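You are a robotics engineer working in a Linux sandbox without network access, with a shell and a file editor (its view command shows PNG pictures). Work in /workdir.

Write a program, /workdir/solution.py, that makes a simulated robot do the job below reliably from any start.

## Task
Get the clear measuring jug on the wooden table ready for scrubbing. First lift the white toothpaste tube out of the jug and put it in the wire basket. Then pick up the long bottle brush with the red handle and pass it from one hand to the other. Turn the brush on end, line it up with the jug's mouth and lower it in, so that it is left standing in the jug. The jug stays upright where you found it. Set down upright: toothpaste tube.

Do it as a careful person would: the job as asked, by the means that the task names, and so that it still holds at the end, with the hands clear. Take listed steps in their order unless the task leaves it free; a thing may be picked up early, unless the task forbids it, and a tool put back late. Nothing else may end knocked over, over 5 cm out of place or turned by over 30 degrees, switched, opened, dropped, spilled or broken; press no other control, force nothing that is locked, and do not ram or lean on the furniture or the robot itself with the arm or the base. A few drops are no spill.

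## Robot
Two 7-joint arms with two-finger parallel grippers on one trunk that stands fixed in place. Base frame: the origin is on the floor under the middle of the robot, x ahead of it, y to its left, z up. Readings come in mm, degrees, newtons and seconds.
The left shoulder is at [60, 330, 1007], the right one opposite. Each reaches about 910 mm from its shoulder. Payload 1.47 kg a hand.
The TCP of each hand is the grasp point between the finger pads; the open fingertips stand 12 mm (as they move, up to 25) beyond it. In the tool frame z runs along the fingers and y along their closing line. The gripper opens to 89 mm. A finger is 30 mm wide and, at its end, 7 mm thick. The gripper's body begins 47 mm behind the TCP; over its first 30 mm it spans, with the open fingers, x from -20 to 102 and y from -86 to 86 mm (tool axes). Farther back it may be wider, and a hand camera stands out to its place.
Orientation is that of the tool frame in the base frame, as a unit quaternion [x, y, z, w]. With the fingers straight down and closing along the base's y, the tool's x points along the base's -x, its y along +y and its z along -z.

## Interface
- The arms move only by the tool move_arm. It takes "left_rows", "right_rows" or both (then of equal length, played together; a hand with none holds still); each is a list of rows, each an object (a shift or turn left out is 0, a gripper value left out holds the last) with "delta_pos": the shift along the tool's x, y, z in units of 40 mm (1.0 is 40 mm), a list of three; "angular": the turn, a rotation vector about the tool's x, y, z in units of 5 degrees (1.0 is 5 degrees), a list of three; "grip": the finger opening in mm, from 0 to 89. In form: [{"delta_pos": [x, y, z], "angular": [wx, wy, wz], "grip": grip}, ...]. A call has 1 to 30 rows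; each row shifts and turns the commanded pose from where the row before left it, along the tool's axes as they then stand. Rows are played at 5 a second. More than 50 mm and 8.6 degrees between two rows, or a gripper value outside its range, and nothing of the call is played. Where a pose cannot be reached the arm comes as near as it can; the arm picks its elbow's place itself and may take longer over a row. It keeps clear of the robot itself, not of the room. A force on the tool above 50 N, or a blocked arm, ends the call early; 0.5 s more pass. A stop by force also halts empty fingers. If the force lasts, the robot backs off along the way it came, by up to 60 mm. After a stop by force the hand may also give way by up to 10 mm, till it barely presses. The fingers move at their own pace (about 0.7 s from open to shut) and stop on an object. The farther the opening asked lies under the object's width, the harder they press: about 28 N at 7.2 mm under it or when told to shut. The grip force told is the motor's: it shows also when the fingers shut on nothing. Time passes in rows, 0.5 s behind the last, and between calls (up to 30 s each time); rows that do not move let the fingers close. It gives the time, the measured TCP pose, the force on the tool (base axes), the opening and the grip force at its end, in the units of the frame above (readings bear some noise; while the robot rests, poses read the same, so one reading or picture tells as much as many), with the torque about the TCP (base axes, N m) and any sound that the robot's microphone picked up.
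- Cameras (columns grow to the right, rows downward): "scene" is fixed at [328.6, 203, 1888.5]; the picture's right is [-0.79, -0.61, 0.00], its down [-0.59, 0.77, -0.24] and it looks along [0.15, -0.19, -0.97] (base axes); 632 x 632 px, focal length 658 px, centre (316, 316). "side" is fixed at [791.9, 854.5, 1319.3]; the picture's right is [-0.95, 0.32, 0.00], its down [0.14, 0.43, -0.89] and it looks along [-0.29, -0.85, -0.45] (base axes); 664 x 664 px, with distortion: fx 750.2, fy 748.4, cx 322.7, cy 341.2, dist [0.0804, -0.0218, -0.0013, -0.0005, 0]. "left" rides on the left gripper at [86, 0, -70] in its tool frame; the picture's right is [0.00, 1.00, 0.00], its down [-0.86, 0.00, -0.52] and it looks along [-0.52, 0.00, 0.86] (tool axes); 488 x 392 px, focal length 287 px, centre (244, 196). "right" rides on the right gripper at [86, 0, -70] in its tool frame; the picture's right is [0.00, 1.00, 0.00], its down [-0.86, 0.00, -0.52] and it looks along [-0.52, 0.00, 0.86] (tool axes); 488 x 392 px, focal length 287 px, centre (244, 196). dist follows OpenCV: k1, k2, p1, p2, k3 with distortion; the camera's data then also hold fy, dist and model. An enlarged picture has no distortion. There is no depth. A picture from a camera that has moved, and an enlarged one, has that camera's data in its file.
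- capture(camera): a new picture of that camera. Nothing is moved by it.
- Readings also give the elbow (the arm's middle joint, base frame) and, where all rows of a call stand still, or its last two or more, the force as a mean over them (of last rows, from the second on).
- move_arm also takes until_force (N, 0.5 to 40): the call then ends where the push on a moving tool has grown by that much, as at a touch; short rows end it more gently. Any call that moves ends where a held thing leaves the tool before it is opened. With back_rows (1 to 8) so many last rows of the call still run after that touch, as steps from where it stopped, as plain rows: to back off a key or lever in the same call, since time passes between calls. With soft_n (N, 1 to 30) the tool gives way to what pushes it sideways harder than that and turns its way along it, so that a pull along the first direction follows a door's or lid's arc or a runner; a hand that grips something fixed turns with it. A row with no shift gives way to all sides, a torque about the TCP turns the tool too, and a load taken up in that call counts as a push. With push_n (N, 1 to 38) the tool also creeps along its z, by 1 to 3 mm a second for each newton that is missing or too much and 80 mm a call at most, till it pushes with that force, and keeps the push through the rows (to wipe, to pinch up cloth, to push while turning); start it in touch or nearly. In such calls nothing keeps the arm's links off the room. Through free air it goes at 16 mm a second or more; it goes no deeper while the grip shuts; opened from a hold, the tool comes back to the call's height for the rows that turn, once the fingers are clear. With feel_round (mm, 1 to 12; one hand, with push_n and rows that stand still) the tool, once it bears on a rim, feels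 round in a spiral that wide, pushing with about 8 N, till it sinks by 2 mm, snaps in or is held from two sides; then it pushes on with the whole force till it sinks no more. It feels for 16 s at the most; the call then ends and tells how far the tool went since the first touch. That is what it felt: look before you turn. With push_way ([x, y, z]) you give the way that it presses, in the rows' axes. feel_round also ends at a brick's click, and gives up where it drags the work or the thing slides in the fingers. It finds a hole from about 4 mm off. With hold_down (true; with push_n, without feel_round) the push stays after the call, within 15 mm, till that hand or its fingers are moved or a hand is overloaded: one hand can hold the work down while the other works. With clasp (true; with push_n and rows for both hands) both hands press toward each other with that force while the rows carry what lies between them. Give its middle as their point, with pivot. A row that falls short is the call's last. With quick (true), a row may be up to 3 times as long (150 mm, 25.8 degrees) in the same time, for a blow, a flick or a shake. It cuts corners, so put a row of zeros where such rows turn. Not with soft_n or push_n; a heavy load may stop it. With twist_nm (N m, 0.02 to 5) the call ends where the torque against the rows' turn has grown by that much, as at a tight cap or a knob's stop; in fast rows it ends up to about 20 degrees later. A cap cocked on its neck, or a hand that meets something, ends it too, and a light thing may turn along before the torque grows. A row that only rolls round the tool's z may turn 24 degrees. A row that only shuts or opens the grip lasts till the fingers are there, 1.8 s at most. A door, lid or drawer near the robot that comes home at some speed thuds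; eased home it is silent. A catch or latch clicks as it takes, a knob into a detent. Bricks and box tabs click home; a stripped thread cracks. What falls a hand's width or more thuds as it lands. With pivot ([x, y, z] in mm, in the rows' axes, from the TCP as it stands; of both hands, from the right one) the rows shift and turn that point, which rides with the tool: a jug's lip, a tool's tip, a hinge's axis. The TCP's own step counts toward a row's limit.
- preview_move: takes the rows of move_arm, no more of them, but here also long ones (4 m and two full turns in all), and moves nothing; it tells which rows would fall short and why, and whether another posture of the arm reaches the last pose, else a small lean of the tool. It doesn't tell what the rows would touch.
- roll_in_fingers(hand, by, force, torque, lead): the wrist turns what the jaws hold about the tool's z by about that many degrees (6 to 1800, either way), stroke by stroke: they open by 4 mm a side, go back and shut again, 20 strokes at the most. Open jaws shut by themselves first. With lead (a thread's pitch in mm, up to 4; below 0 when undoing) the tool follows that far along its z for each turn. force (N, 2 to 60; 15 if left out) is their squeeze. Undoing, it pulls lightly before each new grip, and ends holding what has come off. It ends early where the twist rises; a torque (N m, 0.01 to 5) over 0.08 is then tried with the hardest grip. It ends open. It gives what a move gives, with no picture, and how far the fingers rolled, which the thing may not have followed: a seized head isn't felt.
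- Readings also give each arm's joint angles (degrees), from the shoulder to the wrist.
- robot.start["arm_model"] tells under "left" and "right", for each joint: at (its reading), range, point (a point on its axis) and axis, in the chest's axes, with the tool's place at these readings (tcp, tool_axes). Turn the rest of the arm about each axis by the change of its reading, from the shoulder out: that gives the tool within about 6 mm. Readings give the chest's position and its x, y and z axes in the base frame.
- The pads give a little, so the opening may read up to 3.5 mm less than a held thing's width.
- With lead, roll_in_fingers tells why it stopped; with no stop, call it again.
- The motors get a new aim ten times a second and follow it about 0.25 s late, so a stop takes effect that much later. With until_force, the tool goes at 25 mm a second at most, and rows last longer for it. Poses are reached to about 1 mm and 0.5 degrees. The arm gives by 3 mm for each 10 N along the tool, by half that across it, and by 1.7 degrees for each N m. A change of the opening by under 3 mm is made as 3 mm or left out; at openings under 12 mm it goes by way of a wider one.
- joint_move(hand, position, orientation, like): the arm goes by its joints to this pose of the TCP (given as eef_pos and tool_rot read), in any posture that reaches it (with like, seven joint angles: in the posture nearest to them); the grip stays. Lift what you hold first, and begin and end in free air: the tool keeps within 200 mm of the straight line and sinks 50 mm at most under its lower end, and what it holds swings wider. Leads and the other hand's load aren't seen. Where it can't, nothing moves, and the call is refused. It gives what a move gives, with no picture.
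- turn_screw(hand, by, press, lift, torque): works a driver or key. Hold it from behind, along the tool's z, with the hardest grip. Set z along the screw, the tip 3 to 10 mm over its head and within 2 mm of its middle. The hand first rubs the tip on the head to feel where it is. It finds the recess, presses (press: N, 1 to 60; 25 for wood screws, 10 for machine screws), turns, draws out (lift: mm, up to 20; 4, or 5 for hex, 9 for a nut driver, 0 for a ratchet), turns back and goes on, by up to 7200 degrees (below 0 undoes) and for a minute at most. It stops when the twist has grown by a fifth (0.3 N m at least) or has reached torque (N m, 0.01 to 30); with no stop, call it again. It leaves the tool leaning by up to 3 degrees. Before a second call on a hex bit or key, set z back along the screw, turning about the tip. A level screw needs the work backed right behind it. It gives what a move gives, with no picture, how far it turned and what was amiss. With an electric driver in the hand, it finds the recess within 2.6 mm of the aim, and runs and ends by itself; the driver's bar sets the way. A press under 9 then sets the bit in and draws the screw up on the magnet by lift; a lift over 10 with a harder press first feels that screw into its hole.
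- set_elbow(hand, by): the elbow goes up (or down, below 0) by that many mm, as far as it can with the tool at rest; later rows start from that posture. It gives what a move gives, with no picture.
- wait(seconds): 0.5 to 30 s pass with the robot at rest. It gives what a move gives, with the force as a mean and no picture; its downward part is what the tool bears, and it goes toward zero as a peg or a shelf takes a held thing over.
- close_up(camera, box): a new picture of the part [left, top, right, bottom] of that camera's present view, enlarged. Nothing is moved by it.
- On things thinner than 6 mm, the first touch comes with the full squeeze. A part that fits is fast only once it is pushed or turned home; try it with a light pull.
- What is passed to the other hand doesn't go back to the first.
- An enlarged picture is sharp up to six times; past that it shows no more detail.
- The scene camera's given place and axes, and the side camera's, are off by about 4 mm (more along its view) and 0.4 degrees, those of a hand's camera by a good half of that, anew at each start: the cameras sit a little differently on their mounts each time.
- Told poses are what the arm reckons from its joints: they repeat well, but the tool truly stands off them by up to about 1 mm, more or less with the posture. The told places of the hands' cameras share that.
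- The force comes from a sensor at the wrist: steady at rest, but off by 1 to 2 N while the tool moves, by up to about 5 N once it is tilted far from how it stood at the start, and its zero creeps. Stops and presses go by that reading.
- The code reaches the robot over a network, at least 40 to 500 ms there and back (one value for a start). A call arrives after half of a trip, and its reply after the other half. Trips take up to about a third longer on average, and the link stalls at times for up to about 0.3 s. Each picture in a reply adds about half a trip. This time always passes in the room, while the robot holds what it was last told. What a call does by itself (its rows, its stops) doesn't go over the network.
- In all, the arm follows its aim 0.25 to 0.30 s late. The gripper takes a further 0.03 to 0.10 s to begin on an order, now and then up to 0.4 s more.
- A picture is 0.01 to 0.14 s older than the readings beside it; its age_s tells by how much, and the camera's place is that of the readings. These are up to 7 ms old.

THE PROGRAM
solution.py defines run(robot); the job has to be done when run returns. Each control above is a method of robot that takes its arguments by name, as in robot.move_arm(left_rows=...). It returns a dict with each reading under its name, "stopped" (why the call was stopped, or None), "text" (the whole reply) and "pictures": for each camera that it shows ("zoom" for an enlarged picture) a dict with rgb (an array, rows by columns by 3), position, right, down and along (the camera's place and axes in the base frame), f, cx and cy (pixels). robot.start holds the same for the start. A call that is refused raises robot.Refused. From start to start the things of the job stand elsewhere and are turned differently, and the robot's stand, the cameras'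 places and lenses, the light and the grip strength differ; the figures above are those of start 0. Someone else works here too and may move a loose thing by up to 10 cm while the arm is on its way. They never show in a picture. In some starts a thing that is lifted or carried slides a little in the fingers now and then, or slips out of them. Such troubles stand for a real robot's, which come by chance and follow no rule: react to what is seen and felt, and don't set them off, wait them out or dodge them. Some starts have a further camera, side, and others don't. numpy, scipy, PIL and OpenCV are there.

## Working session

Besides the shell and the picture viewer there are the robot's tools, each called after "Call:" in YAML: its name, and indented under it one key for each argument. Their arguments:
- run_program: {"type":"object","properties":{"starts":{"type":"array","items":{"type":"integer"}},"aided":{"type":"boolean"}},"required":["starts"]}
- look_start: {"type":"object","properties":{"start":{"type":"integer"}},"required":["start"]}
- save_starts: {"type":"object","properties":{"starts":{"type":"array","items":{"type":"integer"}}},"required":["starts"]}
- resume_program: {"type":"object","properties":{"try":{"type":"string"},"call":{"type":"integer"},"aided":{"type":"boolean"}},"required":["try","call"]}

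Start 0 reads:
time_s: 0.0
left_eef_pos: [348.3, 178.7, 1158.4]
left_tool_rot: [0.0, 1.0, 0.0, 0.0]
left_ft_force: [0.0, 0.0, 0.0]
left_torque: [0.0, 0.0, 0.0]
left_opening: 88.8
left_finger_force: 0.0
left_joint angles: [72.0, -32.1, -28.7, 109.8, -14.9, 98.6, -135.2]
left_elbow: [48.1, 449.0, 1280.0]
right_eef_pos: [379.0, -96.5, 1181.6]
right_tool_rot: [0.0, 1.0, 0.0, 0.001]
right_ft_force: [0.0, 0.0, 0.0]
right_torque: [0.0, 0.0, 0.0]
right_opening: 88.8
right_finger_force: 0.1
right_joint angles: [43.0, -12.1, -5.6, 94.1, -1.2, 97.8, -142.6]
right_elbow: [56.2, -341.0, 1304.0]
chest position: [0.1, 0.0, 1007.0]
chest axes: [[1.0, 0.0, 0.0], [0.0, 1.0, 0.0], [0.0, 0.0, 1.0]]
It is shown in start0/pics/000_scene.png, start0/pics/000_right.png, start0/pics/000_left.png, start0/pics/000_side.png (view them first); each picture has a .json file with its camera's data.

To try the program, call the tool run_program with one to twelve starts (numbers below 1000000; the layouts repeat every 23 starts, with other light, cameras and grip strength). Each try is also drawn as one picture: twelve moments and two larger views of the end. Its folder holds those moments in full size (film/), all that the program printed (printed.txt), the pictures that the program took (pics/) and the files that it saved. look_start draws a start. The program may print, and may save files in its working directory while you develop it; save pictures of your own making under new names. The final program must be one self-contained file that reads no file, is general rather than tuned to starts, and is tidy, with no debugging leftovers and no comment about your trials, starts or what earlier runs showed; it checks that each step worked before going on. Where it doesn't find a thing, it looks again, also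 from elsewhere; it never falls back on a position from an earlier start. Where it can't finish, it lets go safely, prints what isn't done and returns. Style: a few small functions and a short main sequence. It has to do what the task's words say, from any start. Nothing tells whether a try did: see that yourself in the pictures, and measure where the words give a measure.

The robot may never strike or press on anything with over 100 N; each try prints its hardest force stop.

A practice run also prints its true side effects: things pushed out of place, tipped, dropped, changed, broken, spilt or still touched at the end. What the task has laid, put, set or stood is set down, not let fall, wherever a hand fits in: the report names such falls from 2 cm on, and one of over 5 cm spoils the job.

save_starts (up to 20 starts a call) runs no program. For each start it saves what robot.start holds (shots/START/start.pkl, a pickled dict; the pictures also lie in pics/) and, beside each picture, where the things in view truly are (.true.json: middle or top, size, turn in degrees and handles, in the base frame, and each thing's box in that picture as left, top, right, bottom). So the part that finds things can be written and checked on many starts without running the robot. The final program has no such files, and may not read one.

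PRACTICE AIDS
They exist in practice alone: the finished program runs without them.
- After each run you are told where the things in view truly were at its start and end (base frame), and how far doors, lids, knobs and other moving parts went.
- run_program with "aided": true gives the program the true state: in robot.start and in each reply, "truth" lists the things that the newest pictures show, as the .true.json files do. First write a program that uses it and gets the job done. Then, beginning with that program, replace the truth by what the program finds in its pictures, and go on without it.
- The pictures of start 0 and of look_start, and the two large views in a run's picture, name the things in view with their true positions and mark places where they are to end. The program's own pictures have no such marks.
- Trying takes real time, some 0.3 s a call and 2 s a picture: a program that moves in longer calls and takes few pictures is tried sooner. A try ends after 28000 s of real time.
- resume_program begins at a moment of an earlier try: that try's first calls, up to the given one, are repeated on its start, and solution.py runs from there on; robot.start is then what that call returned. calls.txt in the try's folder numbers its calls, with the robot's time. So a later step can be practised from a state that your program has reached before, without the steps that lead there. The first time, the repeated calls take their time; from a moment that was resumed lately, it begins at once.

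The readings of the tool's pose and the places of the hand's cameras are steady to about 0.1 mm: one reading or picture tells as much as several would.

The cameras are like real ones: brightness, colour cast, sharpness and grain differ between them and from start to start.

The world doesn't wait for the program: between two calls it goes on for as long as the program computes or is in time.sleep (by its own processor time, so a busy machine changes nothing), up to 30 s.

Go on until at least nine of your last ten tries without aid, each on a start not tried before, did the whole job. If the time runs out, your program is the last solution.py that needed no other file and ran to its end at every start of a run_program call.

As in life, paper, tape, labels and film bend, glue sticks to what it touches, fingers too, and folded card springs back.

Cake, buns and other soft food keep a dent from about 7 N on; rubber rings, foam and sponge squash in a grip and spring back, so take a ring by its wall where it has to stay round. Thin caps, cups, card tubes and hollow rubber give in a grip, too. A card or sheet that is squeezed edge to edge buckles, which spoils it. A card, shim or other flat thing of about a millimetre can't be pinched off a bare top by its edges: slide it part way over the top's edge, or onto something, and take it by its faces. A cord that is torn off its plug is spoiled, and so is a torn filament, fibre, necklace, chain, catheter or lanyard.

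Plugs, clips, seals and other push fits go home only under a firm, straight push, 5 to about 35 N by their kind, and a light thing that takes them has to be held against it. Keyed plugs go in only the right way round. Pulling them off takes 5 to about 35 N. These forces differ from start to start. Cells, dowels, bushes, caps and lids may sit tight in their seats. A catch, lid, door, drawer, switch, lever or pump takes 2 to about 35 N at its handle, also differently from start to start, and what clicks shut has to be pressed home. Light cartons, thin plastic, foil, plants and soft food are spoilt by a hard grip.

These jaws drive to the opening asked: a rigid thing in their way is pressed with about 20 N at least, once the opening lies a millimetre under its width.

```bash
cd /workdir; ls -laR . | head -50; cat start0/pics/*.json; nproc; free -g; python3 -c "import numpy, scipy, cv2, PIL; print(numpy.__version__, scipy.__version__, cv2.__version__, PIL.__version__)"
```

```text
.:
total 16
drwxr-xr-x  4 agent agent 4096 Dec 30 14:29 .
drwxr-xr-x 22 root  root  4096 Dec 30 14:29 ..
drwxr-xr-x  2 agent agent 4096 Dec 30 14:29 pics
drwxr-xr-x  3 agent agent 4096 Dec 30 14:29 start0

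./pics:
total 8
drwxr-xr-x 2 agent agent 4096 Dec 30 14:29 .
drwxr-xr-x 4 agent agent 4096 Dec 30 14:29 ..

./start0:
total 12
drwxr-xr-x 3 agent agent 4096 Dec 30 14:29 .
drwxr-xr-x 4 agent agent 4096 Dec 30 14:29 ..
drwxr-xr-x 2 agent agent 4096 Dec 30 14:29 pics

./start0/pics:
total 1672
drwxr-xr-x 2 agent agent   4096 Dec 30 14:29 .
drwxr-xr-x 3 agent agent   4096 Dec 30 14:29 ..
-rw-r--r-- 1 agent agent    193 Jan  1  1970 000_left.json
-rw-r--r-- 1 agent agent 251859 Jan  1  1970 000_left.png
-rw-r--r-- 1 agent agent    193 Jan  1  1970 000_right.json
-rw-r--r-- 1 agent agent 315575 Jan  1  1970 000_right.png
-rw-r--r-- 1 agent agent    194 Jan  1  1970 000_scene.json
-rw-r--r-- 1 agent agent 547651 Jan  1  1970 000_scene.png
-rw-r--r-- 1 agent agent    272 Jan  1  1970 000_side.json
-rw-r--r-- 1 agent agent 562954 Jan  1  1970 000_side.png
{"position": [263.9, 179.1, 1228.6], "right": [0.0006, 1.0, 0.0013], "down": [0.8563, -0.0012, 0.5165], "along": [0.5165, 0.0008, -0.8563], "f": 286.7, "cx": 244.0, "cy": 196.0, "age_s": 0.038}{"position": [292.6, -95.8, 1251.1], "right": [0.0005, 1.0, 0.0018], "down": [0.8552, -0.0014, 0.5183], "along": [0.5183, 0.0013, -0.8552], "f": 286.7, "cx": 244.0, "cy": 196.0, "age_s": 0.045}{"position": [328.6, 203.0, 1888.5], "right": [-0.7947, -0.607, 0.0], "down": [-0.5889, 0.771, -0.2422], "along": [0.147, -0.1925, -0.9702], "f": 658.3, "cx": 316.0, "cy": 316.0, "age_s": 0.022}{"position": [791.9, 854.5, 1319.3], "right": [-0.947, 0.3213, 0.0], "down": [0.1446, 0.4262, -0.893], "along": [-0.2869, -0.8457, -0.45], "f": 750.2, "cx": 322.7, "cy": 341.2, "fy": 748.4, "dist": [0.0804, -0.0218, -0.0013, -0.0005, 0], "model": "radial", "age_s": 0.024}2
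               total        used        free      shared  buff/cache   available
Mem:               3           0           3           0           0           3
Swap:              0           0           0
2.3.5 1.16.1 4.12.0 12.3.0
```

View /workdir/start0/pics/000_scene.png

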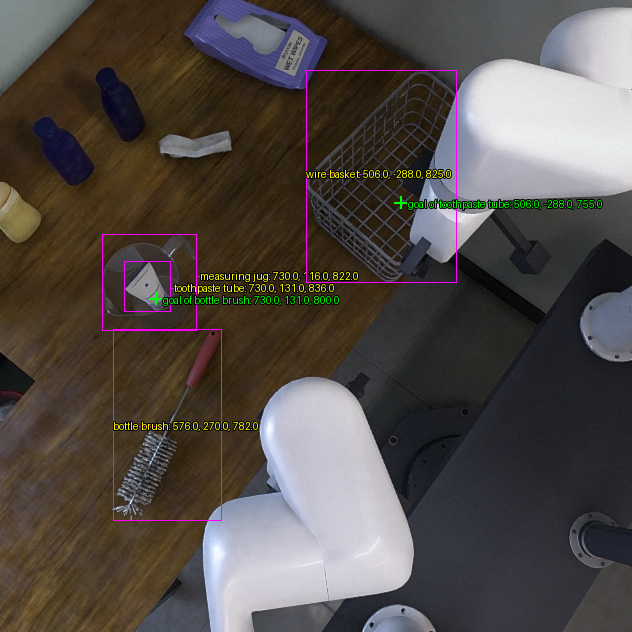

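View /workdir/start0/pics/000_side.png

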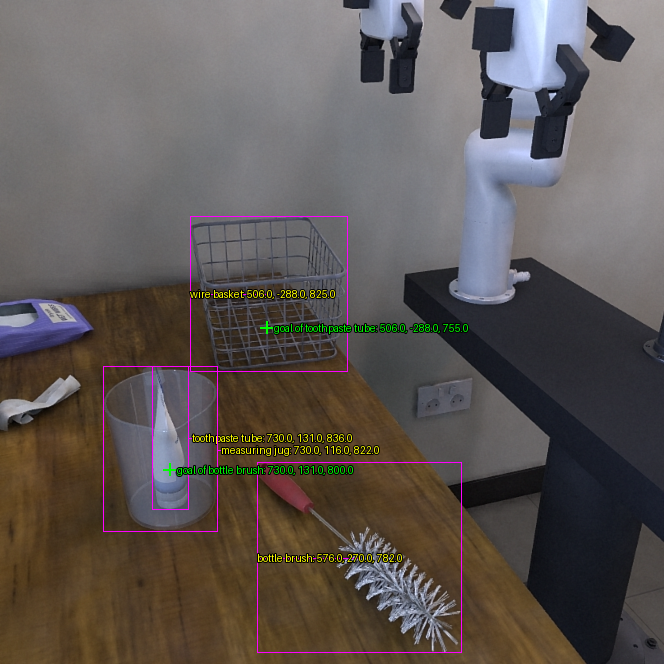

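View /workdir/start0/pics/000_left.png

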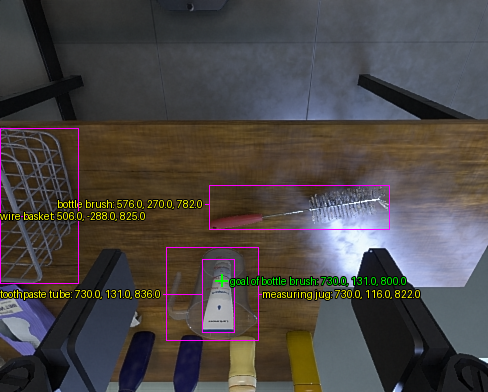

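View /workdir/start0/pics/000_right.png

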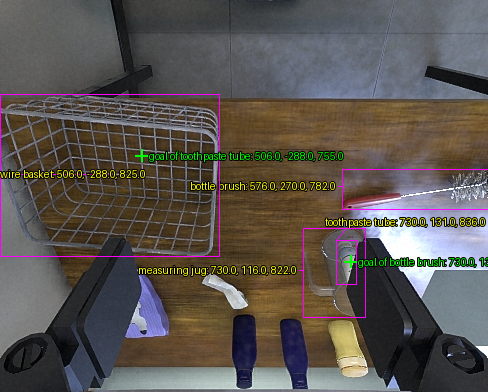

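Call:
save_starts:
  starts: [0,1,2,3,4,5,6,7,8,9,10,11]

```text
shots/0: start.pkl, pics/000_scene.true.json, pics/000_right.true.json, pics/000_left.true.json, pics/000_side.true.json
shots/1: start.pkl, pics/000_scene.true.json, pics/000_right.true.json, pics/000_left.true.json, pics/000_side.true.json
shots/2: start.pkl, pics/000_scene.true.json, pics/000_right.true.json, pics/000_left.true.json, pics/000_side.true.json
shots/3: start.pkl, pics/000_scene.true.json, pics/000_right.true.json, pics/000_left.true.json, pics/000_side.true.json
shots/4: start.pkl, pics/000_scene.true.json, pics/000_right.true.json, pics/000_left.true.json, pics/000_side.true.json
shots/5: start.pkl, pics/000_scene.true.json, pics/000_right.true.json, pics/000_left.true.json, pics/000_side.true.json
shots/6: start.pkl, pics/000_scene.true.json, pics/000_right.true.json, pics/000_left.true.json, pics/000_side.true.json
shots/7: start.pkl, pics/000_scene.true.json, pics/000_right.true.json, pics/000_left.true.json, pics/000_side.true.json
shots/8: start.pkl, pics/000_scene.true.json, pics/000_right.true.json, pics/000_left.true.json, pics/000_side.true.json
shots/9: start.pkl, pics/000_scene.true.json, pics/000_right.true.json, pics/000_left.true.json, pics/000_side.true.json
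shots/10: start.pkl, pics/000_scene.true.json, pics/000_right.true.json, pics/000_left.true.json, pics/000_side.true.json
shots/11: start.pkl, pics/000_scene.true.json, pics/000_right.true.json, pics/000_left.true.json, pics/000_side.true.json
```

```bash
cd /workdir; ls shots/0 shots/0/pics; cat shots/0/pics/000_scene.true.json; echo; python3 -c "
import pickle
s=pickle.load(open('shots/0/start.pkl','rb'))
for k,v in s.items():
    if k=='pictures':
        for c,p in v.items(): print(c,{a:(b if a!='rgb' else b.shape) for a,b in p.items()})
    else: print(k,repr(v))
"
```

```text
shots/0:
pics
start.pkl

shots/0/pics:
000_left.json
000_left.png
000_left.true.json
000_right.json
000_right.png
000_right.true.json
000_scene.json
000_scene.png
000_scene.true.json
000_side.json
000_side.png
000_side.true.json
{"time_s": 0.0, "things": [{"name": "toothpaste tube", "centre": [730.0, 131.0, 836.0], "size": [56.0, 36.0, 165.0], "yaw": -90.0, "tilt": 0, "foot_top_z": [754.0, 919.0], "box": [124, 261, 170, 311]}, {"name": "basket", "top": [506.0, -288.0, 755.0], "size": [260.0, 180.0], "yaw": 84.0}, {"name": "bottle brush", "centre": [576.0, 270.0, 782.0], "size": [328.0, 58.0, 65.0], "yaw": 105.0, "tilt": 0, "foot_top_z": [750.0, 815.0], "handles": [[603.0, 161.0, 763.0]], "box": [113, 329, 221, 520]}, {"name": "measuring jug", "centre": [730.0, 116.0, 822.0], "size": [173.0, 120.0, 145.0], "yaw": -90.0, "tilt": 0, "foot_top_z": [750.0, 895.0], "handles": [[730.0, 36.0, 830.0]], "box": [102, 234, 196, 330]}, {"name": "wire basket", "centre": [506.0, -288.0, 825.0], "size": [300.0, 220.0, 150.0], "yaw": 84.0, "tilt": 0, "foot_top_z": [750.0, 900.0], "box": [306, 70, 456, 282]}]}
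stopped None
text 'time_s: 0.0\nleft_eef_pos: [348.3, 178.7, 1158.4]\nleft_tool_rot: [0.0, 1.0, 0.0, 0.0]\nleft_ft_force: [0.0, 0.0, 0.0]\nleft_torque: [0.0, 0.0, 0.0]\nleft_opening: 88.8\nleft_finger_force: 0.0\nleft_joint angles: [72.0, -32.1, -28.7, 109.8, -14.9, 98.6, -135.2]\nleft_elbow: [48.1, 449.0, 1280.0]\nright_eef_pos: [379.0, -96.5, 1181.6]\nright_tool_rot: [0.0, 1.0, 0.0, 0.001]\nright_ft_force: [0.0, 0.0, 0.0]\nright_torque: [0.0, 0.0, 0.0]\nright_opening: 88.8\nright_finger_force: 0.1\nright_joint angles: [43.0, -12.1, -5.6, 94.1, -1.2, 97.8, -142.6]\nright_elbow: [56.2, -341.0, 1304.0]\nchest position: [0.1, 0.0, 1007.0]\nchest axes: [[1.0, 0.0, 0.0], [0.0, 1.0, 0.0], [0.0, 0.0, 1.0]]'
time_s 0.0
left_eef_pos [348.3, 178.7, 1158.4]
left_tool_rot [0.0, 1.0, 0.0, 0.0]
left_ft_force [0.0, 0.0, 0.0]
left_torque [0.0, 0.0, 0.0]
left_opening 88.8
left_finger_force 0.0
left_joint angles [72.0, -32.1, -28.7, 109.8, -14.9, 98.6, -135.2]
left_elbow [48.1, 449.0, 1280.0]
right_eef_pos [379.0, -96.5, 1181.6]
right_tool_rot [0.0, 1.0, 0.0, 0.001]
right_ft_force [0.0, 0.0, 0.0]
right_torque [0.0, 0.0, 0.0]
right_opening 88.8
right_finger_force 0.1
right_joint angles [43.0, -12.1, -5.6, 94.1, -1.2, 97.8, -142.6]
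right_elbow [56.2, -341.0, 1304.0]
chest position [0.1, 0.0, 1007.0]
chest axes [[1.0, 0.0, 0.0], [0.0, 1.0, 0.0], [0.0, 0.0, 1.0]]
scene {'position': array([ 328.6,  203. , 1888.5]), 'right': array([-0.7947, -0.607 ,  0.    ]), 'down': array([-0.5889,  0.771 , -0.2422]), 'along': array([ 0.147 , -0.1925, -0.9702]), 'f': 658.3, 'cx': 316.0, 'cy': 316.0, 'age_s': 0.022, 'rgb': (632, 632, 3)}
right {'position': array([ 292.6,  -95.8, 1251.1]), 'right': array([5.0e-04, 1.0e+00, 1.8e-03]), 'down': array([ 0.8552, -0.0014,  0.5183]), 'along': array([ 0.5183,  0.0013, -0.8552]), 'f': 286.7, 'cx': 244.0, 'cy': 196.0, 'age_s': 0.045, 'rgb': (392, 488, 3)}
left {'position': array([ 263.9,  179.1, 1228.6]), 'right': array([6.0e-04, 1.0e+00, 1.3e-03]), 'down': array([ 0.8563, -0.0012,  0.5165]), 'along': array([ 5.165e-01,  8.000e-04, -8.563e-01]), 'f': 286.7, 'cx': 244.0, 'cy': 196.0, 'age_s': 0.038, 'rgb': (392, 488, 3)}
side {'position': array([ 791.9,  854.5, 1319.3]), 'right': array([-0.947 ,  0.3213,  0.    ]), 'down': array([ 0.1446,  0.4262, -0.893 ]), 'along': array([-0.2869, -0.8457, -0.45  ]), 'f': 750.2, 'cx': 322.7, 'cy': 341.2, 'fy': 748.4, 'dist': array([ 0.0804, -0.0218, -0.0013, -0.0005,  0.    ]), 'model': 'radial', 'age_s': 0.024, 'rgb': (664, 664, 3)}
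arm_model {'left': {'at': [71.98, -32.06, -28.71, 109.84, -14.94, 98.65, -135.24], 'range': [[-175.0, 175.0], [-116.0, 118.0], [-175.0, 175.0], [-3.0, 181.0], [-175.0, 175.0], [-95.0, 178.0], [-175.0, 175.0]], 'point': [[60.0, 330.0, 0.0], [60.0, 330.0, 0.0], [11.9, 477.9, 248.3], [47.9, 448.6, 272.8], [294.4, 232.2, 398.3], [294.4, 232.2, 398.3], [348.3, 178.7, 301.2]], 'axis': [[0.0, 0.0, -1.0], [0.951, 0.3093, 0.0], [0.1642, -0.5048, -0.8475], [0.7081, 0.6585, -0.255], [-0.7017, 0.6964, -0.1503], [0.7044, 0.7098, -0.0001], [0.0001, 0.0, 1.0]], 'slides': [False, False, False, False, False, False, False], 'tcp': [348.3, 178.7, 151.4], 'tool_axes': [[-1.0, 0.0004, 0.0002], [0.0004, 1.0, 0.0], [-0.0001, 0.0, -1.0]]}, 'right': {'at': [43.04, -12.08, -5.64, 94.14, -1.24, 97.79, -142.62], 'range': [[-175.0, 175.0], [-116.0, 118.0], [-175.0, 175.0], [-3.0, 181.0], [-175.0, 175.0], [-95.0, 178.0], [-175.0, 175.0]], 'point': [[60.0, -330.0, 0.0], [60.0, -330.0, 0.0], [15.2, -371.9, 286.5], [56.0, -340.8, 297.4], [318.2, -142.6, 421.2], [318.2, -142.6, 421.2], [378.8, -96.4, 324.3]], 'axis': [[0.0, 0.0, 1.0], [-0.6826, 0.7308, 0.0], [-0.153, -0.1429, 0.9778], [-0.6091, 0.7929, 0.0206], [0.7872, 0.6012, 0.1372], [-0.6068, 0.7948, -0.0008], [0.0019, 0.0004, -1.0]], 'slides': [False, False, False, False, False, False, False], 'tcp': [379.1, -96.4, 174.5], 'tool_axes': [[-1.0, 0.0002, -0.0019], [0.0002, 1.0, 0.0004], [0.0019, 0.0004, -1.0]]}}
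```

Call:
save_starts:
  starts: [12,13,14,15,16,17,18,19,20,21,22,23,24,25,26,27,28,29,30,31]

```text
shots/12: start.pkl, pics/000_scene.true.json, pics/000_right.true.json, pics/000_left.true.json, pics/000_side.true.json
shots/13: start.pkl, pics/000_scene.true.json, pics/000_right.true.json, pics/000_left.true.json, pics/000_side.true.json
shots/14: start.pkl, pics/000_scene.true.json, pics/000_right.true.json, pics/000_left.true.json, pics/000_side.true.json
shots/15: start.pkl, pics/000_scene.true.json, pics/000_right.true.json, pics/000_left.true.json, pics/000_side.true.json
shots/16: start.pkl, pics/000_scene.true.json, pics/000_right.true.json, pics/000_left.true.json, pics/000_side.true.json
shots/17: start.pkl, pics/000_scene.true.json, pics/000_right.true.json, pics/000_left.true.json, pics/000_side.true.json
shots/18: start.pkl, pics/000_scene.true.json, pics/000_right.true.json, pics/000_left.true.json, pics/000_side.true.json
shots/19: start.pkl, pics/000_scene.true.json, pics/000_right.true.json, pics/000_left.true.json, pics/000_side.true.json
shots/20: start.pkl, pics/000_scene.true.json, pics/000_right.true.json, pics/000_left.true.json, pics/000_side.true.json
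shots/21: start.pkl, pics/000_scene.true.json, pics/000_right.true.json, pics/000_left.true.json, pics/000_side.true.json
shots/22: start.pkl, pics/000_scene.true.json, pics/000_right.true.json, pics/000_left.true.json, pics/000_side.true.json
shots/23: start.pkl, pics/000_scene.true.json, pics/000_right.true.json, pics/000_left.true.json, pics/000_side.true.json
shots/24: start.pkl, pics/000_scene.true.json, pics/000_right.true.json, pics/000_left.true.json, pics/000_side.true.json
shots/25: start.pkl, pics/000_scene.true.json, pics/000_right.true.json, pics/000_left.true.json, pics/000_side.true.json
shots/26: start.pkl, pics/000_scene.true.json, pics/000_right.true.json, pics/000_left.true.json, pics/000_side.true.json
shots/27: start.pkl, pics/000_scene.true.json, pics/000_right.true.json, pics/000_left.true.json, pics/000_side.true.json
shots/28: start.pkl, pics/000_scene.true.json, pics/000_right.true.json, pics/000_left.true.json, pics/000_side.true.json
shots/29: start.pkl, pics/000_scene.true.json, pics/000_right.true.json, pics/000_left.true.json, pics/000_side.true.json
shots/30: start.pkl, pics/000_scene.true.json, pics/000_right.true.json, pics/000_left.true.json, pics/000_side.true.json
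shots/31: start.pkl, pics/000_scene.true.json, pics/000_right.true.json, pics/000_left.true.json, pics/000_side.true.json
```

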